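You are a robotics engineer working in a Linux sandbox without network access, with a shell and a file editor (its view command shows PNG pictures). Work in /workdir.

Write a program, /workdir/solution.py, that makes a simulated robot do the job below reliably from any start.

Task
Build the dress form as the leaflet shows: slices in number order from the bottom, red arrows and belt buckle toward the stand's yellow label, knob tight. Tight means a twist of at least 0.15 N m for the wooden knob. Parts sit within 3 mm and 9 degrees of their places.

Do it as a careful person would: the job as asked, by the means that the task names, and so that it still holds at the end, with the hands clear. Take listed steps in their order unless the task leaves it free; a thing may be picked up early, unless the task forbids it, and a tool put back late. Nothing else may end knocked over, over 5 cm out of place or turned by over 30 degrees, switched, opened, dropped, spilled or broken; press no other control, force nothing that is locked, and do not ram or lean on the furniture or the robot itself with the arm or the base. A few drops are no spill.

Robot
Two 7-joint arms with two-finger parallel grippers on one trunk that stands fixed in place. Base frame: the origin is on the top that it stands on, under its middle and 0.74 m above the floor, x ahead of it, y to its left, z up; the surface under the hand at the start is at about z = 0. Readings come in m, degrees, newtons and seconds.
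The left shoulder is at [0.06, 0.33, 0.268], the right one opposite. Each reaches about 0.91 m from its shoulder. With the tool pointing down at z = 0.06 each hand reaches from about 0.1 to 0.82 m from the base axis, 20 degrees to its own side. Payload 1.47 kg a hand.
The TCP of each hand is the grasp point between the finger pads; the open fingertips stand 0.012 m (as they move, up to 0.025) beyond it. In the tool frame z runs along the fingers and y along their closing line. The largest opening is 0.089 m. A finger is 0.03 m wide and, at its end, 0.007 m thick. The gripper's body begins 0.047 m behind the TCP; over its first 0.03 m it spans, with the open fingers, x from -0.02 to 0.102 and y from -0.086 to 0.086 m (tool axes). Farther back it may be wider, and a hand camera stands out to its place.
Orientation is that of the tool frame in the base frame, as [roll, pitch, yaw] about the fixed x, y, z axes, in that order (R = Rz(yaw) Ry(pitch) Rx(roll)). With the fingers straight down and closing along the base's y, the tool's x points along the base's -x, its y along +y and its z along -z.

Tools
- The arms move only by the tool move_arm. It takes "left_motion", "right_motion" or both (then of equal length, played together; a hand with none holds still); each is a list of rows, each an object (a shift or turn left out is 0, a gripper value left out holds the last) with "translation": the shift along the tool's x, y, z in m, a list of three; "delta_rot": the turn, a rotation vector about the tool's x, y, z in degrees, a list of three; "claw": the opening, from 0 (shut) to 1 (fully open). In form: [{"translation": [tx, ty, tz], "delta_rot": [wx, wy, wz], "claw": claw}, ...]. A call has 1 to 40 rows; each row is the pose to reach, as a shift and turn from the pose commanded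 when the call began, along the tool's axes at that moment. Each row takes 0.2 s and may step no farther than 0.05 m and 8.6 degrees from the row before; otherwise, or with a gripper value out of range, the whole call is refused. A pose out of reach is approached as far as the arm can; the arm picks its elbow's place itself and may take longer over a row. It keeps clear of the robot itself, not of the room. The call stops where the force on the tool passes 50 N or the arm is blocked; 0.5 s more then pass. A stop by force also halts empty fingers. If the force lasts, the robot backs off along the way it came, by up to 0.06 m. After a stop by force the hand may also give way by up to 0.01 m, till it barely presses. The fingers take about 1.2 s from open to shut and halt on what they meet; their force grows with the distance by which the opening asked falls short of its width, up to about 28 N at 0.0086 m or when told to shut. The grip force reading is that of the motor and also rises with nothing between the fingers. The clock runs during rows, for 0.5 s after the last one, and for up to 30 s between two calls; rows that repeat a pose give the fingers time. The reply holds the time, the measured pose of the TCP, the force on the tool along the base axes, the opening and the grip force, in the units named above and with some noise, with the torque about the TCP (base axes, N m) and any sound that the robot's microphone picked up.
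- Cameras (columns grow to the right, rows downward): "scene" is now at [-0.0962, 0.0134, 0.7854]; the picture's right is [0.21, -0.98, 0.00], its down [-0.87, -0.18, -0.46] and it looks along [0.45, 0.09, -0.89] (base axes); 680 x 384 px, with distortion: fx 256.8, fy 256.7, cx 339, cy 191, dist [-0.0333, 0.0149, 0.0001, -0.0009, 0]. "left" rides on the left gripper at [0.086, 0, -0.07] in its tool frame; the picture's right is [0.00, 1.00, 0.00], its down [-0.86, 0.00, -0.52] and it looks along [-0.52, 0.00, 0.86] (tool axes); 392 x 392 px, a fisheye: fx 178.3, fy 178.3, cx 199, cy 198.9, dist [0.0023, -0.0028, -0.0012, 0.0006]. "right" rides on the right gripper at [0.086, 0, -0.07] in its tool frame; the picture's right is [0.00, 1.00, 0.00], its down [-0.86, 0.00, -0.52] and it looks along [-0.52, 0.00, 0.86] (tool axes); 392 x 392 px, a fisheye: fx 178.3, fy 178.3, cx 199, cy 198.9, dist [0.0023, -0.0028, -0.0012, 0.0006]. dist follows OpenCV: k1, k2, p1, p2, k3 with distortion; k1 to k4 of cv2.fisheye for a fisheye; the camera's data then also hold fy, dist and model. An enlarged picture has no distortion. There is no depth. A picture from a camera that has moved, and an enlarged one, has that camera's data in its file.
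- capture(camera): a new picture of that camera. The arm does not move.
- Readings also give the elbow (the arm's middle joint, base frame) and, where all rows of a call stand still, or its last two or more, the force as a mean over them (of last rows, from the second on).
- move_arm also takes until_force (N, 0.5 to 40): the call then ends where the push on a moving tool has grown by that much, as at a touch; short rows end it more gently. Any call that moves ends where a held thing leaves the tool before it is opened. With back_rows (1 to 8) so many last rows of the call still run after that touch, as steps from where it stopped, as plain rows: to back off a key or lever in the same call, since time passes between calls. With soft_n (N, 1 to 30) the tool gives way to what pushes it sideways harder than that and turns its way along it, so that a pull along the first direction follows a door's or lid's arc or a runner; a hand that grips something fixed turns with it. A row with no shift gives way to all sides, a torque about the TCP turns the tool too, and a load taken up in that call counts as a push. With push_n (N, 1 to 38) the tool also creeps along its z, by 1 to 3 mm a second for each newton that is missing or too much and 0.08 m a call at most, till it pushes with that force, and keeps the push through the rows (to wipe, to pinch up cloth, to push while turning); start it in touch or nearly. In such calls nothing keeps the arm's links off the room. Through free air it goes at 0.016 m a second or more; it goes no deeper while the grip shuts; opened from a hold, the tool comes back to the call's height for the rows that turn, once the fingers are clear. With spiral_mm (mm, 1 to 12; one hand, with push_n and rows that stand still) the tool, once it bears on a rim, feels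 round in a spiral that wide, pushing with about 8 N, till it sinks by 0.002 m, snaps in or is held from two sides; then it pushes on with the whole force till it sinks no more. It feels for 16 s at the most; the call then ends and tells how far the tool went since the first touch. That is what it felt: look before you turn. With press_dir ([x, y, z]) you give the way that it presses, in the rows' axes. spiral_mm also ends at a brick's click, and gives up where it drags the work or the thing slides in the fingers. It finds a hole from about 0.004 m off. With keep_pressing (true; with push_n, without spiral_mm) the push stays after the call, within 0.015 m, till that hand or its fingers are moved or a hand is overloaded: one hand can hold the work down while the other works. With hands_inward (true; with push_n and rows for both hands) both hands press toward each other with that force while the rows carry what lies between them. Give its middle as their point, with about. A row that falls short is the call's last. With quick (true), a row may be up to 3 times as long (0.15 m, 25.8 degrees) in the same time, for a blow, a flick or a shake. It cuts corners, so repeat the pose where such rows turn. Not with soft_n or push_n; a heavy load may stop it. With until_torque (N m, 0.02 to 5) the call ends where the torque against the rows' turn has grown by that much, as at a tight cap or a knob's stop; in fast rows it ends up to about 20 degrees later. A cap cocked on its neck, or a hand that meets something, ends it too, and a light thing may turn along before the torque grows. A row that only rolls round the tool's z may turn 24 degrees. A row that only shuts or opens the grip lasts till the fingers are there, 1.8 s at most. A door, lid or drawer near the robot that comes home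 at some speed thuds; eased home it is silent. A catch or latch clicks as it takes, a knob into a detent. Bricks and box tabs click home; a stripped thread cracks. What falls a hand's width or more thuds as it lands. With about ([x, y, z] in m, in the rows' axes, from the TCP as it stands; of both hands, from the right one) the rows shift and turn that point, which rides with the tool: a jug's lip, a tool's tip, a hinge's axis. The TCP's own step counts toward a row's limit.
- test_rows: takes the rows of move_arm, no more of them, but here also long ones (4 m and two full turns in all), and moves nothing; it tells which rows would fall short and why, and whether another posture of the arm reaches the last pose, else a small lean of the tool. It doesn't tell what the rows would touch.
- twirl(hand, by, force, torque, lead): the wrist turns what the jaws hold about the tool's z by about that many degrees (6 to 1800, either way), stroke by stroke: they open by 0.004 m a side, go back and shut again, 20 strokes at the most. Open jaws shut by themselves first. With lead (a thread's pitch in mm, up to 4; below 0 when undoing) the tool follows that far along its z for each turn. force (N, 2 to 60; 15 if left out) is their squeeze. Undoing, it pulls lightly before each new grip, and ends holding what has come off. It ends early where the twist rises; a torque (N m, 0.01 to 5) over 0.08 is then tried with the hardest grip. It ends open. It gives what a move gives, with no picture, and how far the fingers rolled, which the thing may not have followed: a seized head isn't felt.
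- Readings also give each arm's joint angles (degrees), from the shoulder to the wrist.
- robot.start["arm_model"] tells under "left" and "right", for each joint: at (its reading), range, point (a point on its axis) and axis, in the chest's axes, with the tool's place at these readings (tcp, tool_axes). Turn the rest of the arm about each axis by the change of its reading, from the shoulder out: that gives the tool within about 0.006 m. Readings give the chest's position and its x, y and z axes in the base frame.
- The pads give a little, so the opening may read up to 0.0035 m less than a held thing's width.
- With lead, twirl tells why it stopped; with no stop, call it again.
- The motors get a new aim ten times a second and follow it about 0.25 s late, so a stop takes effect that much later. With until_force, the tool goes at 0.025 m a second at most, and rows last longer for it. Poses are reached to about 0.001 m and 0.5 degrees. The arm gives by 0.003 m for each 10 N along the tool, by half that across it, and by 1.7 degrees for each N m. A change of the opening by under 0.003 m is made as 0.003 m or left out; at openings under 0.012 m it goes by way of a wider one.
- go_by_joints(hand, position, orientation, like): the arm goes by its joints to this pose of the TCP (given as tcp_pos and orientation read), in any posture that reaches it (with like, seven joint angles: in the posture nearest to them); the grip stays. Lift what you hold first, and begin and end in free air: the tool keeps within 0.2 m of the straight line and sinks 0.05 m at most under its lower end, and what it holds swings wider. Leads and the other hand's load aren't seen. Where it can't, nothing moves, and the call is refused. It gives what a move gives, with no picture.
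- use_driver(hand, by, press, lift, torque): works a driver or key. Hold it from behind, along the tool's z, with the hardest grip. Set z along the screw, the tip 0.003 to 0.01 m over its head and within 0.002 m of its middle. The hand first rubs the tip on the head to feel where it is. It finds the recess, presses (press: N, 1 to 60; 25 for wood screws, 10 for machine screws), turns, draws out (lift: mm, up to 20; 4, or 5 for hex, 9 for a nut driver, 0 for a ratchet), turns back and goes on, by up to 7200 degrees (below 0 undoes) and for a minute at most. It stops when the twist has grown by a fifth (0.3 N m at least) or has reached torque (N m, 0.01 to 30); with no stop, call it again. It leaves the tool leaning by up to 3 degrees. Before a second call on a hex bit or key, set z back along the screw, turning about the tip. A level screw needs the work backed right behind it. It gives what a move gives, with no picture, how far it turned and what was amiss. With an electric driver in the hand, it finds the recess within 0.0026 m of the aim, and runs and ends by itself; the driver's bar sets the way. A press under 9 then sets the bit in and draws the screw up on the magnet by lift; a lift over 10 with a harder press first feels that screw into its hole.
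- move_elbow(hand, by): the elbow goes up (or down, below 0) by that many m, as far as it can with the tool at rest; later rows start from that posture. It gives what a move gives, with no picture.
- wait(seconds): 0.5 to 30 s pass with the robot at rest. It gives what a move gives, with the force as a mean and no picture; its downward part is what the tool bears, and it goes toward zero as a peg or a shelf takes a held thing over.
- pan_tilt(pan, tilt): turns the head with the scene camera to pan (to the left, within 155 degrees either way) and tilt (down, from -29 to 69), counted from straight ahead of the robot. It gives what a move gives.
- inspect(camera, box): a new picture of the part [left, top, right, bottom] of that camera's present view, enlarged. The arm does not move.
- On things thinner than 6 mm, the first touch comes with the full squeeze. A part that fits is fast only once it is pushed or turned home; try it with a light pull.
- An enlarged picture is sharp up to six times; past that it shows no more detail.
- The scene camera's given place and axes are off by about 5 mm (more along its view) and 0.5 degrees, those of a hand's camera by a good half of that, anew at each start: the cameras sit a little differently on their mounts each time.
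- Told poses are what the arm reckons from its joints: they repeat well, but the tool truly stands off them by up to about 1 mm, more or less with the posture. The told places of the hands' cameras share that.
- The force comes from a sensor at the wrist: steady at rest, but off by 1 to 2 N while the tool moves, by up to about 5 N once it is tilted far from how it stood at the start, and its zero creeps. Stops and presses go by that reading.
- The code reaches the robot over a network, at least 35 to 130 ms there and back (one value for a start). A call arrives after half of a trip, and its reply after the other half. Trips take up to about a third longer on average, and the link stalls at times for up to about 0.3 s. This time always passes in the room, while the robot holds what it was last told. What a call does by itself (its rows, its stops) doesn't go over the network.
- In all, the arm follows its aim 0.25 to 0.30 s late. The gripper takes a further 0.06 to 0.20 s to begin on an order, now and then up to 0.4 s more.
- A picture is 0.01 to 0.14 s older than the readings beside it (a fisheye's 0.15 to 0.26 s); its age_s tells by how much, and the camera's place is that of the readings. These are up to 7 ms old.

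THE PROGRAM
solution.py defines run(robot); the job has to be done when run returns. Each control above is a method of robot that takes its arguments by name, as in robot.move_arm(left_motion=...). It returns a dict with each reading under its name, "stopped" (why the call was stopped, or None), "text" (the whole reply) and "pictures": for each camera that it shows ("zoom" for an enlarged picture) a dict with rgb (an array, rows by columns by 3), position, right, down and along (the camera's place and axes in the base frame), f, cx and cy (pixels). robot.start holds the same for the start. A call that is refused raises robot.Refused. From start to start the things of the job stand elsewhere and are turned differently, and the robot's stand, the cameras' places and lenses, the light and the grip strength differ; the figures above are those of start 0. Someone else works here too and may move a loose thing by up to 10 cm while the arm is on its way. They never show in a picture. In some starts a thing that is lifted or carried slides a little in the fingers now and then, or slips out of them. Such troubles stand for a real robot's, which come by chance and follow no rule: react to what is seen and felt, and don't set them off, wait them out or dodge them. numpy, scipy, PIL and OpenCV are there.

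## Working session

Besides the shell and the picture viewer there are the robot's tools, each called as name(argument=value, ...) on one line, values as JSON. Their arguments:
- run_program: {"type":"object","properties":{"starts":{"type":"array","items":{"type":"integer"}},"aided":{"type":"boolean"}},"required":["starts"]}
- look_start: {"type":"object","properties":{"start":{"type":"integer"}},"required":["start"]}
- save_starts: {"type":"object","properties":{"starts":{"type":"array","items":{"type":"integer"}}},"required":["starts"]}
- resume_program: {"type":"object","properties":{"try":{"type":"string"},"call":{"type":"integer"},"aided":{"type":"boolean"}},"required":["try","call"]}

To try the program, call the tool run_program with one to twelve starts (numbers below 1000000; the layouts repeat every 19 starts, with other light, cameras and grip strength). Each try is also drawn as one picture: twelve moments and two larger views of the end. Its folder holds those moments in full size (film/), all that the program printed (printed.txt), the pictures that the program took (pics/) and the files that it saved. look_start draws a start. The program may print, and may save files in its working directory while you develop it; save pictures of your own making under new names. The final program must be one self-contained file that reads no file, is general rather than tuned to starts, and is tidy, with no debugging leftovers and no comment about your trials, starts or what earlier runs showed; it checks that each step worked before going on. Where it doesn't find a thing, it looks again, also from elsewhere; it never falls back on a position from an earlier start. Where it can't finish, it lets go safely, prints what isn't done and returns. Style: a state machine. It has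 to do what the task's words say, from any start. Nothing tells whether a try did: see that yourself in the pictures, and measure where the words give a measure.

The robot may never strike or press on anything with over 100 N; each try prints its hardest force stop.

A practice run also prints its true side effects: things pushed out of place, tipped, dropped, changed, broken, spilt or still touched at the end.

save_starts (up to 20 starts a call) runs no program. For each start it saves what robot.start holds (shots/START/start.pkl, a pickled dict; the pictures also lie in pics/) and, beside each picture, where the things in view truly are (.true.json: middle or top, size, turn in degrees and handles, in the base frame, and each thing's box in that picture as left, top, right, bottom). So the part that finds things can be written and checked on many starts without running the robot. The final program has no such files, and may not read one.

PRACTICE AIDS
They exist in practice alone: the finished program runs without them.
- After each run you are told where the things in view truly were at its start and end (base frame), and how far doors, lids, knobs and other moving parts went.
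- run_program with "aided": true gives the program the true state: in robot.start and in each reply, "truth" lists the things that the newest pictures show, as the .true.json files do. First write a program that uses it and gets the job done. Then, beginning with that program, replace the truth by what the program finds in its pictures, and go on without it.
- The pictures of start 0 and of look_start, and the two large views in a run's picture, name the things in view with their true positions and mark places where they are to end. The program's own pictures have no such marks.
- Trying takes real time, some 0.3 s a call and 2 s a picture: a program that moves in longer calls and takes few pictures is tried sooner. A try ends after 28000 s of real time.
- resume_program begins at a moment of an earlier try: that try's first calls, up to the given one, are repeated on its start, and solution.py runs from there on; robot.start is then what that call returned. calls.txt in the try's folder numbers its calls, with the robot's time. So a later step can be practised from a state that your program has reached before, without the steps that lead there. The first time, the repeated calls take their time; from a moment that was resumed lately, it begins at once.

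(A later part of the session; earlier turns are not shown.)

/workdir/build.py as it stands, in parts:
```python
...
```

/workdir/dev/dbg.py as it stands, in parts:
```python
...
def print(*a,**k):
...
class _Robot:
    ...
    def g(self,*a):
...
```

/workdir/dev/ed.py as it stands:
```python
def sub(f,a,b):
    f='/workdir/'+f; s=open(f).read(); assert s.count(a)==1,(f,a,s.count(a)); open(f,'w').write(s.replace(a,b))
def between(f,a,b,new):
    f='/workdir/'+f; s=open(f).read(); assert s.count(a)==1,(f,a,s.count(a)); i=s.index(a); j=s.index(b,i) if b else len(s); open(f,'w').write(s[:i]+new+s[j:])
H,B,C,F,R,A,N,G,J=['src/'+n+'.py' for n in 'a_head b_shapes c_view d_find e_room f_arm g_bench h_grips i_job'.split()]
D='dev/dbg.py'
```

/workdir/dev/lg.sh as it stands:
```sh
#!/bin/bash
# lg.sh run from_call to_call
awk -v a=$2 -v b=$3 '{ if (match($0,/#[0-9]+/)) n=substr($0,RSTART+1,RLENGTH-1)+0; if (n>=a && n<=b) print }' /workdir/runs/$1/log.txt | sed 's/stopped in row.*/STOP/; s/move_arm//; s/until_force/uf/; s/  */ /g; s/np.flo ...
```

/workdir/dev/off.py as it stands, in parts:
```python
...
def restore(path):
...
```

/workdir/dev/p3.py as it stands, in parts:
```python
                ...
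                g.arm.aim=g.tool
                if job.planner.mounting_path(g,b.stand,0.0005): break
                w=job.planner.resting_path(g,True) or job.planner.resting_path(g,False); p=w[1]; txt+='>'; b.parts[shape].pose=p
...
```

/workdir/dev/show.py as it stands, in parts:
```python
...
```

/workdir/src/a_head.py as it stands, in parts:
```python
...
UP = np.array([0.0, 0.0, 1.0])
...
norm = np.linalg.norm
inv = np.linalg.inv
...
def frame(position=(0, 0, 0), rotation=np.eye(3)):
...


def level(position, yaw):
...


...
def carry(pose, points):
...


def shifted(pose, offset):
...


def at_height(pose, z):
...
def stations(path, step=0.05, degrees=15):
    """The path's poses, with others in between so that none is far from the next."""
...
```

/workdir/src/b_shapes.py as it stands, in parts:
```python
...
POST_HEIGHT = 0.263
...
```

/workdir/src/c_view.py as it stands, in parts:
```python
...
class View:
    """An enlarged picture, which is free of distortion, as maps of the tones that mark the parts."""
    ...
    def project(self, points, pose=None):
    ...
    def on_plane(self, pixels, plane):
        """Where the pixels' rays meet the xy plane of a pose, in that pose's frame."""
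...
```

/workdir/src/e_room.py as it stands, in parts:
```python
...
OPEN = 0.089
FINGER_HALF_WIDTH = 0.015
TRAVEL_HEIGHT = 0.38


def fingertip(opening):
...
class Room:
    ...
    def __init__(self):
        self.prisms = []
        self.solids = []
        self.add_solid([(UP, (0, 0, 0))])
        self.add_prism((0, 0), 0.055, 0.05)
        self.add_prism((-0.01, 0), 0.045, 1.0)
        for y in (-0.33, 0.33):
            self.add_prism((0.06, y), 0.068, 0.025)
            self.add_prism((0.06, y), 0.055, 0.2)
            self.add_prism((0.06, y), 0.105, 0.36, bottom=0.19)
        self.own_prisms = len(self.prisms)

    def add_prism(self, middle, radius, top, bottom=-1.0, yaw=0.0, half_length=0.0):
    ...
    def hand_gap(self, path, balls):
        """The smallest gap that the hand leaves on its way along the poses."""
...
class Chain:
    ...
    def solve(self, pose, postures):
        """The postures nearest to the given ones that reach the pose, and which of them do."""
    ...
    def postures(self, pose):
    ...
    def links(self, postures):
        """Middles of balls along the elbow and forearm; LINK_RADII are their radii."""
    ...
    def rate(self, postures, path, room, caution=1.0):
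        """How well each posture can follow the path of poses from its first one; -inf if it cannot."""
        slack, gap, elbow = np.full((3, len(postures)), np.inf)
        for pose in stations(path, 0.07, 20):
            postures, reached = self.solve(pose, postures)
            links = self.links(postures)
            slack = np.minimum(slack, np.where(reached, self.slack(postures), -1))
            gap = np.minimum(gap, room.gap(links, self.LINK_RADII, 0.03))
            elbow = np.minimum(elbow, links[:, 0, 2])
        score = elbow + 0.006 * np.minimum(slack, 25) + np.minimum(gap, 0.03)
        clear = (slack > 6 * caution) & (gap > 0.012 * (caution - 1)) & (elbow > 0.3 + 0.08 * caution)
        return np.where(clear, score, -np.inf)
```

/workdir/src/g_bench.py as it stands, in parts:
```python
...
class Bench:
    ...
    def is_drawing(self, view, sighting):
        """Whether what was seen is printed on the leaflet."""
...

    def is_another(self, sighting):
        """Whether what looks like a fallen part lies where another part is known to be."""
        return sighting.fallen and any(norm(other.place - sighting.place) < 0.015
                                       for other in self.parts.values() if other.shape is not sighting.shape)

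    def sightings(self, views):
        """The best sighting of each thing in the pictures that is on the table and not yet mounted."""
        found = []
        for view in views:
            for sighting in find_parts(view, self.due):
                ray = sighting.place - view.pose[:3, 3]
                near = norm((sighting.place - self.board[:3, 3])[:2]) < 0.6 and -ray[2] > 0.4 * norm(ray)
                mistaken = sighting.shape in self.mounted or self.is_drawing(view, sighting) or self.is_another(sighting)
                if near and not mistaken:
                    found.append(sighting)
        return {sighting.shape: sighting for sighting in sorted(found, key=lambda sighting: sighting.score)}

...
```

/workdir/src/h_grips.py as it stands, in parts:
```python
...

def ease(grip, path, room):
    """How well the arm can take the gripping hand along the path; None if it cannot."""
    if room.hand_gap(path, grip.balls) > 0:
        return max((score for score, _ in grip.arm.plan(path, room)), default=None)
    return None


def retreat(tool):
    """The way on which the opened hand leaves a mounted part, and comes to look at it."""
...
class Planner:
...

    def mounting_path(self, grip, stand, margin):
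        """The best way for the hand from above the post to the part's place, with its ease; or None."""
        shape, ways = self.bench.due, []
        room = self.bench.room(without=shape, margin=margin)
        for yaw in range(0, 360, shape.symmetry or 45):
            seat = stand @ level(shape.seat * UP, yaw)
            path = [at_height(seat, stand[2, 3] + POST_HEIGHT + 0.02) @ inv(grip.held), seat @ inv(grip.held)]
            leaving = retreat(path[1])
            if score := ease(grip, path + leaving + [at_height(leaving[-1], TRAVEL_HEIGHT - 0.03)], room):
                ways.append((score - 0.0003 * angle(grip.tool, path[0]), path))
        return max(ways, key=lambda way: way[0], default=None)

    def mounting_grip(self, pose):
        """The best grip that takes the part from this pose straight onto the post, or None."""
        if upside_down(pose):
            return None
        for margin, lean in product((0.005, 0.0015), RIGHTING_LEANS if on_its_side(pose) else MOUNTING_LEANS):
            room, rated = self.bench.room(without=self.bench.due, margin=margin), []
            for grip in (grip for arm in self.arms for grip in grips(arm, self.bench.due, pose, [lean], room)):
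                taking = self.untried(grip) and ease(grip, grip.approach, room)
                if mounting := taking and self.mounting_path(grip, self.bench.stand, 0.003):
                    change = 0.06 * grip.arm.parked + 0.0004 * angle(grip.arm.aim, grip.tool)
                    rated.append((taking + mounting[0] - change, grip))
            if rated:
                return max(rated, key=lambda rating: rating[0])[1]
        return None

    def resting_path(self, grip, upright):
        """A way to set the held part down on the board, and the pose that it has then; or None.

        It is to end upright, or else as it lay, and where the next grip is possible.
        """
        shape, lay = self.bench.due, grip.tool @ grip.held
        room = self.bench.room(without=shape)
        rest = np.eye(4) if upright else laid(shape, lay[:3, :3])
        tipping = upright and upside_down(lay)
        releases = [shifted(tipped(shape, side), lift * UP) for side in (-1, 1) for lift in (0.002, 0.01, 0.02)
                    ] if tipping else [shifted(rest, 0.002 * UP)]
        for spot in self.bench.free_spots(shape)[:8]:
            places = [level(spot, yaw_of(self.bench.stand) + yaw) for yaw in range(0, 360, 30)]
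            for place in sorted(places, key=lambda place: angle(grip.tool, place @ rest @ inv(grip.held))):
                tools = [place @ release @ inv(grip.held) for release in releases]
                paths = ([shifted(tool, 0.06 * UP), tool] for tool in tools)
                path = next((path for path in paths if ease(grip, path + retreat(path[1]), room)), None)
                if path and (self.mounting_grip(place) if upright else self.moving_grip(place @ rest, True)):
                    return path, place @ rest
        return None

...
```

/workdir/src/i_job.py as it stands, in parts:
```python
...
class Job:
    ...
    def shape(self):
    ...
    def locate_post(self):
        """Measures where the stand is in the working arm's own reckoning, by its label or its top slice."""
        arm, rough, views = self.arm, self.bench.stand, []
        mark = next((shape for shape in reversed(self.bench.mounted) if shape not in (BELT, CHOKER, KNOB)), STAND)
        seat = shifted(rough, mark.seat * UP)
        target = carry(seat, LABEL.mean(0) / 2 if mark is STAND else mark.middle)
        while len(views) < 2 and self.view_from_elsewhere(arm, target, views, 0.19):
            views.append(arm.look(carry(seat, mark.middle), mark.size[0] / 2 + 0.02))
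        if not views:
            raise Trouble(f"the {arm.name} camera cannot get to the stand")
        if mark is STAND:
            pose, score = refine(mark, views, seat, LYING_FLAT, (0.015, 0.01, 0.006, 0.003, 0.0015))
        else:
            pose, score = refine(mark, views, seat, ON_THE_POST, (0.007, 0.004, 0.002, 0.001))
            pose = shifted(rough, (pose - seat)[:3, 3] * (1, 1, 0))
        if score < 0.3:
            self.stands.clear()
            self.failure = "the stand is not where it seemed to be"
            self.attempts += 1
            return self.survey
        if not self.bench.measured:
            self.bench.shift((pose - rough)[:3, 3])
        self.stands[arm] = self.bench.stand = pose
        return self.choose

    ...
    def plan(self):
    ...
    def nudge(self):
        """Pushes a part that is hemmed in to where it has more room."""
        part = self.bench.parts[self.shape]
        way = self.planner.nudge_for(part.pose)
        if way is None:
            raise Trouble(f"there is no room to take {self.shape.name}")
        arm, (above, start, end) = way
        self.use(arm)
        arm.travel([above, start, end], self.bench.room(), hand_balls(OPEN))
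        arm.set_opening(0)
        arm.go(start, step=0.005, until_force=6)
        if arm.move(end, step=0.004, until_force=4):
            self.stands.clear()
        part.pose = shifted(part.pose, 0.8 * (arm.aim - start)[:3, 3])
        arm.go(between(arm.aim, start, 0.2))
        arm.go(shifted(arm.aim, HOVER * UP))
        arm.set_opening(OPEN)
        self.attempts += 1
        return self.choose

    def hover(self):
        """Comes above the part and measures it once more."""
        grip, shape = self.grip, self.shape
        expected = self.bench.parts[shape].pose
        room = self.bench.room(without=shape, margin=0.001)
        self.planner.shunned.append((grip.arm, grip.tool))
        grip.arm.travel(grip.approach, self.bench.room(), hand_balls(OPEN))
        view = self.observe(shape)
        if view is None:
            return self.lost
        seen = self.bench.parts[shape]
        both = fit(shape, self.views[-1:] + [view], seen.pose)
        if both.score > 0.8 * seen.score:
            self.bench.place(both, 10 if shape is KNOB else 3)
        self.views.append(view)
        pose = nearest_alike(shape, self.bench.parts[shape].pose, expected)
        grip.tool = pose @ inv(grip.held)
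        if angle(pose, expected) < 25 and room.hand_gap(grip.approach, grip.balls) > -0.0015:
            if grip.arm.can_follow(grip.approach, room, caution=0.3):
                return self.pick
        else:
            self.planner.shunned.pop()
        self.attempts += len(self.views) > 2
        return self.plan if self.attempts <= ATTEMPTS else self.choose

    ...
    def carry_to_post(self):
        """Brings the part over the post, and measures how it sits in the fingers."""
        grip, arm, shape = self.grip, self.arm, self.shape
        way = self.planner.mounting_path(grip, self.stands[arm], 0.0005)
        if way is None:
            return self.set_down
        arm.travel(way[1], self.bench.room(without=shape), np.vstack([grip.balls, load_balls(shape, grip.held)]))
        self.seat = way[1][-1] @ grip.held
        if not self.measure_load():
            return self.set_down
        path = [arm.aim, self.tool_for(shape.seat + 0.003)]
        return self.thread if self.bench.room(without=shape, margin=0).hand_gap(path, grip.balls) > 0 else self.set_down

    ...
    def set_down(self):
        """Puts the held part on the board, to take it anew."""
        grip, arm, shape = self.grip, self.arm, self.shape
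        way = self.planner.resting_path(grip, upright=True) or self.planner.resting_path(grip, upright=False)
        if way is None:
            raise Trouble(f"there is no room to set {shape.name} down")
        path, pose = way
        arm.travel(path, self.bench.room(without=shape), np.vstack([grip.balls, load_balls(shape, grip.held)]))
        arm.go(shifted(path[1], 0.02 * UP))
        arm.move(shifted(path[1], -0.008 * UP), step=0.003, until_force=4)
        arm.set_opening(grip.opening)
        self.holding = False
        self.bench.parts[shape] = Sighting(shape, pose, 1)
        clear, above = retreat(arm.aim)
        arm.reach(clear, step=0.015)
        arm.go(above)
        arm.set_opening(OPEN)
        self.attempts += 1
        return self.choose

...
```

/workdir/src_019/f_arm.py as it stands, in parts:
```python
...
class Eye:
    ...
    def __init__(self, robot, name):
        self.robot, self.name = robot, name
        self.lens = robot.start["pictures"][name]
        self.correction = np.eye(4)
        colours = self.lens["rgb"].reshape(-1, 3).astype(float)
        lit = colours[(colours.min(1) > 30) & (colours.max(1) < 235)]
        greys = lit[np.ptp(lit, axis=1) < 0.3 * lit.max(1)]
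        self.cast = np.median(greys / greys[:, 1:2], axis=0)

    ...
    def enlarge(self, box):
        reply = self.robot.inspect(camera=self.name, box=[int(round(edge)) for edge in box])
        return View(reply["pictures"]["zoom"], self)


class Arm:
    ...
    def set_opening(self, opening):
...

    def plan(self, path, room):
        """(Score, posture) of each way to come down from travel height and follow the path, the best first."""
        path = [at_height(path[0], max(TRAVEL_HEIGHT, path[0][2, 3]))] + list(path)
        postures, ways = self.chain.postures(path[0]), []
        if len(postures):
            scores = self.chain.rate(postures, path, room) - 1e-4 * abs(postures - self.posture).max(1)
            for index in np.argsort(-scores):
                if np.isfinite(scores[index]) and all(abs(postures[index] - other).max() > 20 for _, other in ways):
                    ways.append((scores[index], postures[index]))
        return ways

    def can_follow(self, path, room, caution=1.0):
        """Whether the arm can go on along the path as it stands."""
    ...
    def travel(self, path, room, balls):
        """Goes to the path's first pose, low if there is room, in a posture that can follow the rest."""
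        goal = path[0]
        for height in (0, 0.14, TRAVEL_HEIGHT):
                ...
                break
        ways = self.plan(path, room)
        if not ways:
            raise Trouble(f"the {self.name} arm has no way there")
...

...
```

```bash
cd /workdir; dev/lg.sh 021_start13 72 115 170; cat > dev/r1.py <<'E'
from off import *
import sys
job=restore('/workdir/runs/021_start13/state_113.pkl'); b=job.bench; g=job.grip; arm=g.arm; shape=b.due
np.set_printoptions(suppress=True,precision=4,linewidth=160)
print(b.stand[:3,3],job.stands[arm][:3,3], g.held, g.width)
for stand in (b.stand,job.stands[arm]):
  for margin in (0.003,0.0005):
    room=b.room(without=shape,margin=margin)
    seat=stand@level(shape.seat*UP,0)
    path=[at_height(seat,stand[2,3]+POST_HEIGHT+0.02)@inv(g.held),seat@inv(g.held)]
    leaving=retreat(path[1]); full=path+leaving+[at_height(leaving[-1],TRAVEL_HEIGHT-0.03)]
    print(margin,room.hand_gap(full,g.balls),[round(s,3) for s,_ in arm.plan(full,room)])
    full=[at_height(full[0],max(TRAVEL_HEIGHT,full[0][2,3]))]+full
    P=arm.chain.postures(full[0]); 
    slack,gap,elbow=np.full((3,len(P)),np.inf)
    for pose in stations(full,0.07,20):
        P,re=arm.chain.solve(pose,P); L=arm.chain.links(P)
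        slack=np.minimum(slack,np.where(re,arm.chain.slack(P),-1)); gap=np.minimum(gap,room.gap(L,arm.chain.LINK_RADII,0.03)); elbow=np.minimum(elbow,L[:,0,2])
    print(np.c_[slack,gap,elbow][slack>0])
E
cd dev; python r1.py
```

```text
 #75 right {'uf': 4} F[-0.6, 0.3, -0.9] T[0.03, -0.09, -0.08] w0.0564 load [285.8 71.1 249. ] y-90.5 t0.0 
[136s #75] lower slice 1 a0
 #76 right {'soft_n': 2} F[-0.6, 1.2, -0.6] T[0.01, -0.05, -0.05] w0.0564 load [285.7 71.1 63. ] y-90.4 t0.0 
 #77 right {'uf': 5} F[-0.8, -0.1, 0.1] T[0.0, -0.08, -0.06] w0.0564 load [286.3 71.5 55.7] y-90.5 t0.1 STOP
[142s #77] release slice 1 a0
[146s #80] check slice 1 a0
 #81 find_on_post slice 1 q0.78 [286. 70.9 56.2] y-90.3 t0.0 moved [-0.4 0.7 0.2] [-0. -0. 0.4] ERR [0. 0.9 0.2] y-0 t0
[146s #81] plan slice 2 a0
 grip left lean 38 head 76
[150s #83] hover slice 2 a0
 #86 observe True q0.93 [390.4 194.5 6.1] y-104.0 t0.0 ERR [-0.2 -1.1 0.1] y0 t0
 final [390.4 194.5 6.2] y-104.0 t0.0 q0.93 ERR [-0.2 -1.1 0.2] y0 t0
[156s #86] pick slice 2 a0
 #88 left {'uf': 8} F[0.4, -0.3, 0.2] T[0.04, 0.05, -0.03] w0.074 
 #89 left {'uf': 6} F[0.6, -0.4, 0.3] T[0.05, 0.07, -0.05] w0.074 
 width 0.0576 expected 0.0576
[166s #92] carry_to_post slice 2 a0
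[166s #92] set_down slice 2 a0
 #95 left {'uf': 4} F[0.6, -0.3, 0.8] T[0.01, 0.04, 0.0] w0.0576 load [205.5 310.9 5.9] y-150.5 t0.2 STOP
 laid [205.4 312.2 6. ] y-150.7 t0.0
[177s #99] inspect slice 2 a1
 #103 observe True q0.93 [206. 311. 6.3] y-150.5 t0.0 ERR [ 0.2 -0.2 0.3] y1 t0
[184s #103] plan slice 2 a1
 grip left lean 38 head 30
[184s #103] hover slice 2 a1
 #107 observe True q0.94 [205.7 311. 6.2] y-150.5 t0.0 ERR [-0.1 -0.1 0.2] y1 t0
 final [205.8 311. 6.2] y-150.6 t0.0 q0.95 ERR [ 0. -0.2 0.2] y0 t0
[190s #107] pick slice 2 a1
 #109 left {'uf': 8} F[0.2, -0.3, 0.0] T[0.03, 0.03, -0.03] w0.0736 
 #110 left {'uf': 6} F[0.2, -0.2, 0.2] T[0.01, 0.02, -0.01] w0.0736 
 width 0.0576 expected 0.0576
[201s #113] carry_to_post slice 2 a1
[201s #113] set_down slice 2 a1
[0.2858 0.0708 0.006 ] [0.2862 0.0695 0.006 ] [[-0.788   0.     -0.6157  0.0097]
 [ 0.      1.     -0.     -0.0025]
 [ 0.6157 -0.     -0.788   0.0272]
 [ 0.      0.      0.      1.    ]] 0.057599999999999985
0.003 0.0010992343563906025 [np.float64(0.513)]
[[14.2029 -0.0061  0.493 ]
 [15.2676  0.0003  0.4459]
 [13.8636 -0.0075  0.4975]
 [15.1456 -0.0014  0.4599]
 [13.3663 -0.0095  0.5009]
 [14.7703 -0.0038  0.4802]
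 [12.666  -0.0126  0.5014]
 [14.1169 -0.0065  0.4944]
 [11.6019 -0.0177  0.498 ]
 [13.1929 -0.0103  0.5014]
 [10.1642 -0.0249  0.4925]
 [11.7348 -0.017   0.4985]
 [ 9.183  -0.0299  0.4876]
 [ 9.7994 -0.0268  0.4909]
 [ 8.0747 -0.0342  0.4757]
 [ 8.1053 -0.0342  0.4762]
 [ 7.461  -0.0317  0.4585]
 [ 7.458  -0.0281  0.4442]
 [ 7.5138 -0.0275  0.4404]
 [ 9.0832 -0.0131  0.4046]
 [ 7.9136 -0.0234  0.426 ]
 [11.2339  0.0029  0.3687]]
0.0005 0.0010992343563906025 [np.float64(0.513)]
[[14.2029 -0.0061  0.493 ]
 [15.2676  0.0003  0.4459]
 [13.8636 -0.0075  0.4975]
 [15.1456 -0.0014  0.4599]
 [13.3663 -0.0095  0.5009]
 [14.7703 -0.0038  0.4802]
 [12.666  -0.0126  0.5014]
 [14.1169 -0.0065  0.4944]
 [11.6019 -0.0177  0.498 ]
 [13.1929 -0.0103  0.5014]
 [10.1642 -0.0249  0.4925]
 [11.7348 -0.017   0.4985]
 [ 9.183  -0.0299  0.4876]
 [ 9.7994 -0.0268  0.4909]
 [ 8.0747 -0.0342  0.4757]
 [ 8.1053 -0.0342  0.4762]
 [ 7.461  -0.0317  0.4585]
 [ 7.458  -0.0281  0.4442]
 [ 7.5138 -0.0275  0.4404]
 [ 9.0832 -0.0131  0.4046]
 [ 7.9136 -0.0234  0.426 ]
 [11.2339  0.0029  0.3687]]
0.003 0.0010993339258772582 []
[[13.6876 -0.0084  0.4904]
 [14.6754 -0.0024  0.4432]
 [13.3525 -0.0097  0.4949]
 [14.5752 -0.004   0.4574]
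 [12.8512 -0.0117  0.4982]
 [14.2356 -0.0063  0.4774]
 [12.1237 -0.0149  0.4986]
 [13.6051 -0.0087  0.4917]
 [10.9807 -0.0204  0.4952]
 [12.6667 -0.0125  0.4987]
 [ 9.5131 -0.0279  0.4903]
 [11.1009 -0.0198  0.4957]
 [ 8.5187 -0.033   0.4856]
 [ 9.1989 -0.0295  0.489 ]
 [ 6.5146 -0.0373  0.4735]
 [ 6.5113 -0.0373  0.4735]
 [ 5.9189 -0.0343  0.4564]
 [ 5.9625 -0.0304  0.441 ]
 [ 6.0032 -0.03    0.4384]
 [ 7.7224 -0.0145  0.4015]
 [ 6.3869 -0.0259  0.4243]
 [10.876   0.0007  0.3667]]
0.0005 0.0010993339258772582 []
[[13.6876 -0.0084  0.4904]
 [14.6754 -0.0024  0.4432]
 [13.3525 -0.0097  0.4949]
 [14.5752 -0.004   0.4574]
 [12.8512 -0.0117  0.4982]
 [14.2356 -0.0063  0.4774]
 [12.1237 -0.0149  0.4986]
 [13.6051 -0.0087  0.4917]
 [10.9807 -0.0204  0.4952]
 [12.6667 -0.0125  0.4987]
 [ 9.5131 -0.0279  0.4903]
 [11.1009 -0.0198  0.4957]
 [ 8.5187 -0.033   0.4856]
 [ 9.1989 -0.0295  0.489 ]
 [ 6.5146 -0.0373  0.4735]
 [ 6.5113 -0.0373  0.4735]
 [ 5.9189 -0.0343  0.4564]
 [ 5.9625 -0.0304  0.441 ]
 [ 6.0032 -0.03    0.4384]
 [ 7.7224 -0.0145  0.4015]
 [ 6.3869 -0.0259  0.4243]
 [10.876   0.0007  0.3667]]
```

```bash
cd /workdir; grep -n "slice 4" runs/021_start7/log.txt | cut -c1-150 | head -12; grep -A60 "DROP" runs/021_start7/log.txt | tail -75 | cut -c1-150 | grep -v "move_arm" | head -60
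```

```text
6:     slice 4 q0.86 [215.1 313.8   5.6] y-69.8 t0.0 ERR [13.9 13.5 -0.4] y2 t0
87:     slice 4 q0.85 [215.1 313.7   5.6] y-69.8 t0.0 ERR [13.9 13.4 -0.4] y2 t0
170:     slice 4 q0.85 [215.1 313.7   5.5] y-69.8 t0.0 ERR [14.  13.4 -0.5] y2 t0
218:[466s #281] plan slice 4 a0
220:[466s #281] hover slice 4 a0
223:[473s #285] pick slice 4 a0
227:[483s #291] carry_to_post slice 4 a0
230:   TROUBLE dropped on purpose post slice 4 
232:[491s #296] recover slice 4 a1
233:[498s #300] check slice 4 a1
234:   #301 find_on_post slice 4 q0.34 [286.8  66.2 108.2] y-94.7 t0.0 moved [ 3.1  0.3 -1.8] [ 0.  -0.  -3.8] ERR [ 113.8 -283.   102.2] y-54 t0
235:   #302 find_on_post slice 4 q0.06 [287.8  69.8 254.3] y-90.5 t0.0 moved [-0.5  1.3  0.3] [-0.  -0.   0.4] ERR [ 114.8 -279.2  248.3] y-49 t0
[458s #275] lower slice 3 a2
[463s #277] release slice 3 a2
[466s #280] check slice 3 a2
   #281 find_on_post slice 3 q0.79 [286.5  69.4  91.3] y-90.5 t0.0 moved [-0.5  0.1 -0.7] [-0.  -0.   0.4] ERR [ 0.5 -0.6 -0.7] y-0 t0
[466s #281] plan slice 4 a0
   grip right lean 35 head -70
[466s #281] hover slice 4 a0
   #285 observe True q0.82 [201.1 299.1   5.5] y-72.2 t0.0 ERR [-0.  -1.3 -0.5] y-0 t0
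   final [201.1 299.    5.5] y-72.1 t0.0 q0.82 ERR [ 0.  -1.4 -0.5] y-0 t0
[473s #285] pick slice 4 a0
--
   DROP post [283.2  78.8 317. ] y-90.7 t0.2
       heard: thud
   TROUBLE dropped on purpose post slice 4 
      at [285.2  70.  346.3] y89.8 t145.0 [  4.6 -32.6  37.9 130.3  53.1  60.6 111.6]
[491s #296] recover slice 4 a1
[498s #300] check slice 4 a1
   #301 find_on_post slice 4 q0.34 [286.8  66.2 108.2] y-94.7 t0.0 moved [ 3.1  0.3 -1.8] [ 0.  -0.  -3.8] ERR [ 113.8 -283.   102.2] y-54 t0
   #302 find_on_post slice 4 q0.06 [287.8  69.8 254.3] y-90.5 t0.0 moved [-0.5  1.3  0.3] [-0.  -0.   0.4] ERR [ 114.8 -279.2  248.3] y-49 t0
   #305 find_on_post slice 4 q0.35 [287.4  69.5 110.7] y-92.5 t0.0 moved [-0.2  0.9  0.7] [-0.   0.  -1.6] ERR [ 114.4 -279.6  104.7] y-52 t0
   #306 find_on_post slice 4 q0.06 [286.5  70.1 253.4] y-90.9 t0.0 moved [-0.8  0.  -0.6] [ 0.  0. -0.] ERR [ 113.5 -279.   247.4] y-50 t0
   #308 find_on_post slice 4 q0.33 [287.7  70.  111.2] y-91.7 t0.0 moved [-0.8  1.2  1.2] [-0.  -0.  -0.8] ERR [ 114.7 -279.   105.2] y-51 t0
   #309 find_on_post slice 4 q0.09 [285.3  68.  254.7] y-88.0 t0.0 moved [ 1.3 -1.2  0.7] [ 0.  -0.   2.9] ERR [ 112.3 -280.9  248.7] y-47 t0
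   TROUBLE slice 4 is not on the stand 
      at [267.   56.1 227.2] y-149.8 t154.9 [  0.8 -40.5  62.4 142.1  34.3  40.6  10.8]
[513s #310] recover slice 4 a2
[516s #313] survey slice 4 a2
     knob q0.69 [ 132.1 -173.3    4.1] y-0.1 t0.0 ERR [13.1  9.7  3.6] y-0 t0
     belt q0.85 [430.8 345.9   5.9] y153.3 t0.0 ERR [17.8 14.9 -0.1] y-2 t0
     slice 10 q0.87 [312.6 207.7   5.5] y-95.7 t0.0 ERR [15.6 12.7 -0.5] y2 t0
     slice 5 q0.91 [231.4 -92.9   6.5] y-48.5 t0.0 ERR [15.4  9.1  0.5] y-1 t0
     choker q0.98 [ 406.1 -255.9    5.5] y0.3 t0.0 ERR [18.1  8.1 -1. ] y-0 t0
     slice 8 q0.92 [283.6 420.5   4.6] y-88.8 t0.0 ERR [15.6 16.4 -1.4] y2 t0
     slice 6 q0.94 [232.2 201.8   6.1] y62.4 t0.0 ERR [15.1 11.3  0.1] y2 t0
     slice 9 q0.94 [409.8 -45.3   5.5] y-74.1 t0.0 ERR [18.8 10.1 -0.5] y-2 t0
     slice 7 q0.96 [ 411.6 -165.4    6.2] y-93.7 t0.0 ERR [17.6  8.9  0.2] y-2 t0
     neck q0.98 [302.  348.1   5.5] y75.1 t0.0 ERR [16.  15.1 -0.5] y2 t0
     stand [286.5  69.3   6. ] y-90.9 t0.0 missing ['slice 4']
[521s #326] search slice 4 a2
[528s #329] inspect slice 4 a2
   #334 observe False q0.60 [392.6 -55.4  20.1] y60.2 t153.8 ERR [ 215.4 -403.4   -3.8] y101 t0
[537s #334] lost slice 4 a2
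[537s #334] inspect slice 4 a3
   #337 observe False q0.67 [ 209.5 -104.3   23.5] y0.0 t180.0 ERR [  35.4 -451.5   -0.5] y41 t0
[541s #337] lost slice 4 a3
[541s #337] inspect slice 4 a4
   #340 observe False q0.59 [384.9 -54.2  26.6] y-167.8 t168.0 ERR [ 210.8 -404.6    2.5] y-127 t0
[546s #340] lost slice 4 a4
[546s #340] inspect slice 4 a5
   #343 observe False q0.56 [392.3 -57.2  21.6] y131.1 t168.9 ERR [ 217.7 -406.5   -2.6] y172 t0
[549s #343] lost slice 4 a5
[549s #343] inspect slice 4 a6
   #346 observe False q0.66 [387.8 -53.   27.3] y170.3 t157.8 ERR [ 212.3 -404.1    3.3] y-149 t0
[552s #346] lost slice 4 a6
[552s #346] inspect slice 4 a7
   #349 observe False q0.68 [390.5 -53.8  21.5] y170.1 t148.3 ERR [ 214. -406.   -2.] y-149 t0
[554s #349] lost slice 4 a7
[554s #349] inspect slice 4 a8
   #352 observe False q0.64 [391.2 -54.6  24.4] y-122.5 t161.6 ERR [ 217.2 -404.6    0.3] y-81 t0
[557s #352] lost slice 4 a8
```

```bash
cd /workdir; grep -n -B3 -A6 "fell short" runs/021_start4/log.txt | cut -c1-170 | head -70; ls runs/021_start4/*.pkl | tr '\n' ' ' | sed 's/runs.021_start4.//g'
```

```text
220-   final [168.3 315.9   1.1] y-43.2 t0.0 q0.84 ERR [0.6 0.3 1.1] y1 t0
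221-[538s #317] pick slice 4 a1
222-   #319 move_arm right {'until_force': 8} F[-0.6, -0.1, 0.3] T[-0.02, -0.1, -0.04] w0.0677  
223:   TROUBLE the right hand fell short 
224-      at [177.2 310.4  98.9] y136.7 t142.0 [73.6 35.7 -2.9 96.1 55.1 45.3 75.1]
225-[541s #319] recover slice 4 a2
226-[546s #323] inspect slice 4 a2
227-   #328 observe True q0.83 [167.9 315.2   1. ] y-43.0 t0.0 ERR [ 0.3 -0.3  1. ] y1 t0
228-[556s #328] plan slice 4 a2
229-   grip left lean 38 head -43
--
232-   final [167.8 315.6   1.1] y-43.2 t0.0 q0.84 ERR [0.1 0.  1.1] y1 t0
233-[562s #332] pick slice 4 a2
234-   #334 move_arm left {'until_force': 8} F[-0.6, 0.0, 0.1] T[0.0, -0.07, -0.02] w0.0677  
235:   TROUBLE the left hand fell short 
236-      at [176.9 310.4  98.4] y136.9 t142.0 [ 80.2 -41.3 -56.4 163.9 -32.4  87.9  15.6]
237-[565s #334] recover slice 4 a3
238-[569s #338] inspect slice 4 a3
239-   #340 observe True q0.84 [167.6 315.2   1.2] y-42.5 t0.0 ERR [-0.1 -0.3  1.2] y1 t0
240-[571s #340] plan slice 4 a3
241-[571s #340] nudge slice 4 a3
--
250-   final [165.9 357.1   0.9] y-23.5 t0.0 q0.84 ERR [-0.3 -0.1  0.9] y0 t0
251-[608s #355] pick slice 4 a4
252-   #357 move_arm left {'until_force': 8} F[-0.1, 0.3, -0.1] T[-0.02, 0.0, 0.04] w0.068  
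253:   TROUBLE the left hand fell short 
254-      at [175.3 355.3  99.2] y156.5 t141.9 [ 68.5 -53.  -65.5 162.8 -39.3  96.   23.8]
255-[610s #357] recover slice 4 a5
256-[614s #361] inspect slice 4 a5
257-   #363 observe True q0.85 [165.5 357.2   0.7] y-24.3 t0.0 ERR [-0.7 -0.   0.7] y-0 t0
258-[616s #363] plan slice 4 a5
259-[616s #363] nudge slice 4 a5
first.pkl state_1061.pkl state_1138.pkl state_125.pkl state_134.pkl state_15.pkl state_150.pkl state_161.pkl state_162.pkl state_212.pkl state_229.pkl state_239.pkl state_240.pkl state_255.pkl state_267.pkl state_268.pkl state_302.pkl state_390.pkl state_400.pkl state_417.pkl state_426.pkl state_427.pkl state_445.pkl state_486.pkl state_502.pkl state_522.pkl state_534.pkl state_535.pkl state_545.pkl state_554.pkl state_603.pkl state_615.pkl state_624.pkl state_638.pkl state_647.pkl state_648.pkl state_694.pkl state_706.pkl state_713.pkl state_725.pkl state_734.pkl state_750.pkl state_759.pkl state_760.pkl state_775.pkl state_784.pkl state_785.pkl state_80.pkl state_801.pkl state_813.pkl state_814.pkl state_847.pkl state_864.pkl state_874.pkl state_875.pkl state_905.pkl state_984.pkl 
```

```bash
cd /workdir; sed -n 316,322p runs/021_start4/calls.txt | cut -c1-400; dev/lg.sh 021_start4 302 400 150 | grep -v "find_on_post\|     slice\|     [kbcn]" | head -70; grep -l "fell short" runs/*/log.txt
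```

```text
316 526.8 s inspect
317 529.2 s move_arm
318 531.3 s go_by_joints
319 534.8 s go_by_joints
320 538.0 s move_arm
321 538.2 s inspect
322 539.6 s move_arm
[506s #302] search slice 4 a1
[520s #308] inspect slice 4 a1
 #312 observe True q0.83 [168.4 315.6 1.1] y-42.4 t0.0 ERR [0.8 0.1 1.1] y2 t0
[527s #312] plan slice 4 a1
 grip right lean 38 head -42
[531s #314] hover slice 4 a1
 #317 observe True q0.84 [168. 316.1 0.9] y-43.5 t0.0 ERR [0.4 0.5 0.9] y0 t0
 final [168.3 315.9 1.1] y-43.2 t0.0 q0.84 ERR [0.6 0.3 1.1] y1 t0
[538s #317] pick slice 4 a1
 #319 right {'uf': 8} F[-0.6, -0.1, 0.3] T[-0.02, -0.1, -0.04] w0.0677 
 TROUBLE the right hand fell short 
 at [177.2 310.4 98.9] y136.7 t142.0 [73.6 35.7 -2.9 96.1 55.1 45.3 75.1]
[541s #319] recover slice 4 a2
[546s #323] inspect slice 4 a2
 #328 observe True q0.83 [167.9 315.2 1. ] y-43.0 t0.0 ERR [ 0.3 -0.3 1. ] y1 t0
[556s #328] plan slice 4 a2
 grip left lean 38 head -43
[556s #328] hover slice 4 a2
 #332 observe True q0.84 [167.4 316. 0.9] y-43.5 t0.0 ERR [-0.2 0.4 0.9] y1 t0
 final [167.8 315.6 1.1] y-43.2 t0.0 q0.84 ERR [0.1 0. 1.1] y1 t0
[562s #332] pick slice 4 a2
 #334 left {'uf': 8} F[-0.6, 0.0, 0.1] T[0.0, -0.07, -0.02] w0.0677 
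 TROUBLE the left hand fell short 
 at [176.9 310.4 98.4] y136.9 t142.0 [ 80.2 -41.3 -56.4 163.9 -32.4 87.9 15.6]
[565s #334] recover slice 4 a3
[569s #338] inspect slice 4 a3
 #340 observe True q0.84 [167.6 315.2 1.2] y-42.5 t0.0 ERR [-0.1 -0.3 1.2] y1 t0
[571s #340] plan slice 4 a3
[571s #340] nudge slice 4 a3
 #345 left {'uf': 6} F[-0.2, 0.0, 0.2] T[0.0, -0.03, 0.0] w0.0 
 #346 left {'uf': 4} F[-0.4, -0.4, -0.3] T[0.05, 0.0, -0.06] w0.0 
[595s #349] inspect slice 4 a4
 #353 observe True q0.83 [166.3 356.7 0.8] y-23.9 t0.0 ERR [ 0.1 -0.5 0.8] y0 t0
[605s #353] plan slice 4 a4
 grip left lean 38 head -24
[605s #353] hover slice 4 a4
 #355 observe True q0.85 [165.4 357.3 0.6] y-23.7 t0.0 ERR [-0.8 0.1 0.6] y0 t0
 final [165.9 357.1 0.9] y-23.5 t0.0 q0.84 ERR [-0.3 -0.1 0.9] y0 t0
[608s #355] pick slice 4 a4
 #357 left {'uf': 8} F[-0.1, 0.3, -0.1] T[-0.02, 0.0, 0.04] w0.068 
 TROUBLE the left hand fell short 
 at [175.3 355.3 99.2] y156.5 t141.9 [ 68.5 -53. -65.5 162.8 -39.3 96. 23.8]
[610s #357] recover slice 4 a5
[614s #361] inspect slice 4 a5
 #363 observe True q0.85 [165.5 357.2 0.7] y-24.3 t0.0 ERR [-0.7 -0. 0.7] y-0 t0
[616s #363] plan slice 4 a5
[616s #363] nudge slice 4 a5
 #368 left {'uf': 6} F[0.0, 0.4, 0.0] T[-0.03, 0.0, 0.04] w0.0 
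 #369 left {'uf': 4} F[-0.5, 0.1, 0.0] T[-0.01, -0.04, 0.01] w0.0 
[641s #372] inspect slice 4 a6
 #376 observe True q0.85 [166.1 322.6 0.7] y-21.4 t0.0 ERR [-0.1 0.4 0.7] y-0 t0
[650s #376] plan slice 4 a6
 grip left lean 38 head -21
[650s #376] hover slice 4 a6
 #380 observe True q0.84 [166.2 322.2 1.1] y-20.7 t0.0 ERR [-0.1 0.1 1.1] y0 t0
 final [166.1 322.3 0.8] y-21.1 t0.0 q0.85 ERR [-0.1 0.2 0.8] y-0 t0
[656s #380] pick slice 4 a6
 #382 left {'uf': 8} F[-0.3, 0.0, 0.5] T[-0.02, -0.06, -0.01] w0.068 
 #383 left {'uf': 6} F[-0.6, -0.1, 0.2] T[0.0, -0.09, -0.02] w0.068 
 width 0.0497 expected 0.0516
[667s #386] carry_to_post slice 4 a6
 #390 measure_load slice 4 q0.16 [334.7 20.9 289.9] y-89.5 t3.8 moved [-0.7 -0.9 0.5] [-0.4 3.8 0.1] ERR [-2.3 2.3 8.9] y-2 t52
[673s #390] set_down slice 4 a6
 REFUSED go_by_joints it found no way there; nothing moved
 #396 left {'uf': 4} F[-0.3, 0.9, 1.1] T[0.06, -0.01, 0.01] w0.0493 load [ 313.1 -239.3 9.6] y30.3 t0.0 STOP
 laid [ 312.4 -239.7 6. ] y30.2 t0.0
[690s #400] inspect slice 4 a7
runs/018_start1/log.txt
runs/018_start13/log.txt
runs/021_start4/log.txt
```

```bash
cd /workdir; rm -rf src_021; cp -r src src_021; python - <<'E'
import sys; sys.path.insert(0,'dev')
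from ed import *
# hysteresis
sub(A,'''    def plan(self, path, room):
        """(Score, posture) of each way to come down from travel height and follow the path, the best first."""''','''    def plan(self, path, room, caution=1.0):
        """(Score, posture) of each way to come down from travel height and follow the path, the best first."""''')
sub(A,"scores = self.chain.rate(postures, path, room) - 1e-4","scores = self.chain.rate(postures, path, room, caution) - 1e-4")
sub(A,"        ways = self.plan(path, room)\n","        ways = self.plan(path, room) or self.plan(path, room, LESS_CAUTION)\n")
sub(R,"TRAVEL_HEIGHT = 0.38\n","TRAVEL_HEIGHT = 0.38\nLESS_CAUTION = 0.3\n")
sub(R,'''        """How well each posture can follow the path of poses from its first one; -inf if it cannot."""
''','''        """How well each posture can follow the path of poses from its first one; -inf if it cannot.

        Plans are made with full caution, so that they still hold with less when things turn out a little different.
        """
''')
sub(R,'''            self.add_prism((0.06, y), 0.068, 0.025)
''','''            self.add_prism((0.06, y), 0.083, 0.085)
''')
sub(G,'''def ease(grip, path, room):
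    """How well the arm can take the gripping hand along the path; None if it cannot."""
    if room.hand_gap(path, grip.balls) > 0:
        return max((score for score, _ in grip.arm.plan(path, room)), default=None)
''','''def ease(grip, path, room, caution=1.0):
    """How well the arm can take the gripping hand along the path; None if it cannot."""
    if room.hand_gap(path, grip.balls) > 0.001 * (caution - 1):
        return max((score for score, _ in grip.arm.plan(path, room, caution)), default=None)
''')
sub(G,"def mounting_path(self, grip, stand, margin):","def mounting_path(self, grip, stand, caution=1.0):")
sub(G,'''        room = self.bench.room(without=shape, margin=margin)
        for yaw''','''        room = self.bench.room(without=shape, margin=0.003 * caution)
        for yaw''')
sub(G,"TRAVEL_HEIGHT - 0.03)], room):","TRAVEL_HEIGHT - 0.03)], room, caution):")
sub(G,"self.mounting_path(grip, self.bench.stand, 0.003)","self.mounting_path(grip, self.bench.stand)")
sub(G,"def resting_path(self, grip, upright):","def resting_path(self, grip, upright, caution=1.0):")
sub(G,"path + retreat(path[1]), room)), None)","path + retreat(path[1]), room, caution)), None)")
sub(J,'''        way = self.planner.mounting_path(grip, self.stands[arm], 0.0005)
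''','''        way = self.planner.mounting_path(grip, self.stands[arm], LESS_CAUTION)
''')
sub(J,'''        way = self.planner.resting_path(grip, upright=True) or self.planner.resting_path(grip, upright=False)
''','''        ways = (self.planner.resting_path(grip, *how) for how in product((True, False), (1, LESS_CAUTION)))
        way = next(filter(None, ways), None)
''')
sub(J,"grip.arm.can_follow(grip.approach, room, caution=0.3)","grip.arm.can_follow(grip.approach, room, LESS_CAUTION)")
sub(J,'''        arm.set_opening(OPEN)
        self.attempts += 1
        return self.choose

    def recover''','''        arm.set_opening(OPEN)
        self.attempts += 1
        self.failure = f"no grip brought {shape.name} onto the post"
        return self.choose

    def recover''')
# head offset
sub(A,'''        self.correction = np.eye(4)
        colours''','''        self.correction = np.eye(4)
        self.last_view = None
        colours''')
sub(A,'''        return View(reply["pictures"]["zoom"], self)
''','''        self.last_view = View(reply["pictures"]["zoom"], self)
        return self.last_view

    def shift(self, offset):
        """Corrects the camera's place, as it stood last, by an offset in the base frame."""
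        self.correction = inv(self.last_view.told) @ shifted(self.last_view.pose, offset)
''')
sub(J,'''            self.bench.shift((pose - rough)[:3, 3])
''','''            self.bench.shift((pose - rough)[:3, 3])
            self.head.shift((pose - rough)[:3, 3])
''')
sub(N,'''    def is_another(self, sighting):
        """Whether what looks like a fallen part lies where another part is known to be."""
        return sighting.fallen and any(norm(other.place - sighting.place) < 0.015
                                       for other in self.parts.values() if other.shape is not sighting.shape)
''','''    def is_another(self, view, sighting):
        """Whether what looks like a fallen part shows where another part, loose or mounted, is known to be."""
        others = [other.place for other in self.parts.values() if other.shape is not sighting.shape]
        others += [carry(self.stand, shape.middle + shape.seat * UP) for shape in self.mounted]
        return sighting.fallen and any(norm(view.on_plane(view.project(other), frame(sighting.place))) < 0.025
                                       for other in others)
''')
sub(N,'''                near = norm((sighting.place - self.board[:3, 3])[:2]) < 0.6 and -ray[2] > 0.4 * norm(ray)
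                mistaken = sighting.shape in self.mounted or self.is_drawing(view, sighting) or self.is_another(sighting)
                if near and not mistaken:
''','''                near = norm((sighting.place - self.board[:3, 3])[:2]) < 0.7 and -ray[2] > 0.4 * norm(ray)
                mistaken = self.is_drawing(view, sighting) or self.is_another(view, sighting)
                if near and not mistaken and sighting.shape not in self.mounted:
''')
E
sed -i 's/mounting_path(g,b.stand,0.0005)/mounting_path(g,b.stand,0.3)/' dev/p3.py; cat dev/vlib.py | head -30; cd dev; (python p3.py 0 1 2 3 4 5 6 7 8 9 > /tmp/p3a.txt 2>&1 &) ; python p3.py 10 11 12 13 14 15 16 17 18; sleep 20; cat /tmp/p3a.txt
```

```text
import pickle,sys,os
_src=''.join(open('/workdir/src/'+f).read() for f in sorted(os.listdir('/workdir/src')) if f[0] in os.environ.get('PARTS','abcd'))
exec(compile(_src,'sol','exec'))
sys.path.insert(0,'/workdir/dev')
from show import mosaic
NAMES=dict(zip(['hem slice','thigh slice','hip slice','high hip slice','waist slice','rib slice','low bust slice','high bust slice','chest slice','shoulder slice'],SLICES))
NAMES.update({'miniature belt':BELT,'neck block':NECK,'miniature choker':CHOKER,'wooden knob':KNOB})
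class FakeEye:
    def __init__(s,start,name):
        s.name=name; s.correction=np.eye(4)
        im=pickle.load(open(f'/workdir/shots/{start%19}/start.pkl','rb'))['pictures'][name]['rgb'].reshape(-1,3).astype(float)
        g=im[(im.min(1)>40)&(im.max(1)<235)]; s.cast=np.median(g/g[:,1:2],0)
def true_pose(t,shape):
    P=level(t['centre'],t['yaw']); return P@frame(-shape.middle)
def draw(view,pic,items):
    im=pic['rgb'].copy()
    for shape,pose in items:
        for pts,tone in shape.outlines:
            h=cv2.convexHull(view.project(carry(pose,pts)).astype(np.float32))
            cv2.polylines(im,[np.round(h*16).astype(np.int32)],True,(0,255,0),1,cv2.LINE_AA,4)
    return im
10 1:r0>l35 2:l38 3:r38 4:l35 5:r-45>r38 belt:l38 6:l0>l35 7:r35 8:r35 9:r28 10:l0 neck:l0 choker:r0 knob:r0 11
11 1:r35 2:l38 3:r38 4:l38 5:r38 belt:l38 6:r38 7:r38 8:l38 9:r28 10:l0 neck:l0 choker:r38 knob:l0 3
12 1:r35 2:l38 3:r38 4:l35 5:l38 belt:l38 6:r38 7:r38 8:l35 9:r28 10:l0 neck:l0 choker:r0 knob:r28 4
13 1:r35 2:l35 3:l38 4:l0>l38 5:r38 belt:l38 6:l38 7:r38 8:l38 9:r28 10:l0 neck:l28 choker:r0 knob:r5 5
14 1:r35 2:l38 3:r38 4:r35 5:r38 belt:l38 6:r38 7:r38 8:l35 9:r28 10:l0 neck:l0 choker:r0 knob:l28 4
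15 1:r35 2:l38 3:r38 4:r35 5:r0>r38 belt:l38 6:l38 7:r0>r38 8:l38 9:r28 10:l0 neck:l0 choker:l28 knob:r28 6
16 1:r35 2:l38 3:r38 4:l35 5:r38 belt:l38 6:l38 7:r38 8:l38 9:r28 10:l0 neck:l0 choker:r0 knob:r0 4
17 1:r35 2:l38 3:r38 4:r38 5:r38 belt:r35 6:r38 7:r35 8:l38 9:r28 10:l0 neck:l0 choker:l0 knob:r0 5
18 1:r35 2:l38 3:r38 4:l35 5:r-45>r38 belt:l38 6:l38 7:r38 8:l38 9:r28 10:l0 neck:l0 choker:l0 knob:r0 7
0 1:r35 2:l35 3:r38 4:r38 5:r-25>r38 belt:l38 6:l38 7:r38 8:l38 9:r28 10:l0 neck:l0 choker:l0 knob:l0 6
1 1:r35 2:l38 3:r38 4:l35 5:r38 belt:l38 6:r38 7:r38 8:l38 9:r28 10:l0 neck:l0 choker:r0 knob:l0 4
2 1:r35 2:l35 3:r38 4:l35 5:l38 belt:l0>r38 6:l35 7:r38 8:l0>r38 9:r28 10:l0 neck:l0 choker:r28 knob:l0 7
3 1:r35 2:l38 3:r38 4:r38 5:r38 belt:l38 6:l0>r35 7:r38 8:l38 9:r28 10:l0 neck:l0 choker:r0 knob:l0 6
4 1:r35 2:l38 3:r38 4:r38 5:r38 belt:l38 6:l0>r38 7:r38 8:l38 9:r28 10:l0 neck:l0 choker:r0 knob:l0 6
5 1:r35 2:l38 3:r38 4:r38 5:r35 belt:l38 6:l38 7:r38 8:l38 9:r28 10:l0 neck:l0 choker:r0 knob:r0 5
6 1:r35 2:l35 3:l38 4:l38 5:r0>r38 belt:l38 6:l38 7:l38 8:l38 9:r28 10:l0 neck:l0 choker:l0 knob:r0 7
7 1:r35 2:l38 3:r38 4:r35 5:r38 belt:l0>r35 6:l38 7:r38 8:r38 9:r28 10:l0 neck:l28 choker:r0 knob:l28 6
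8 1:r35 2:l38 3:r38 4:r38 5:r35 belt:l38 6:r38 7:r38 8:l38 9:r28 10:l0 neck:l0 choker:l38 knob:r28 4
9 1:r35 2:l38 3:r38 4:l35 5:r38 belt:l38 6:r38 7:r38 8:l38 9:r28 10:l0 neck:l0 choker:r0 knob:l28 4
```

```bash
cd /workdir; python build.py dev
```

```text
1813 lines
```

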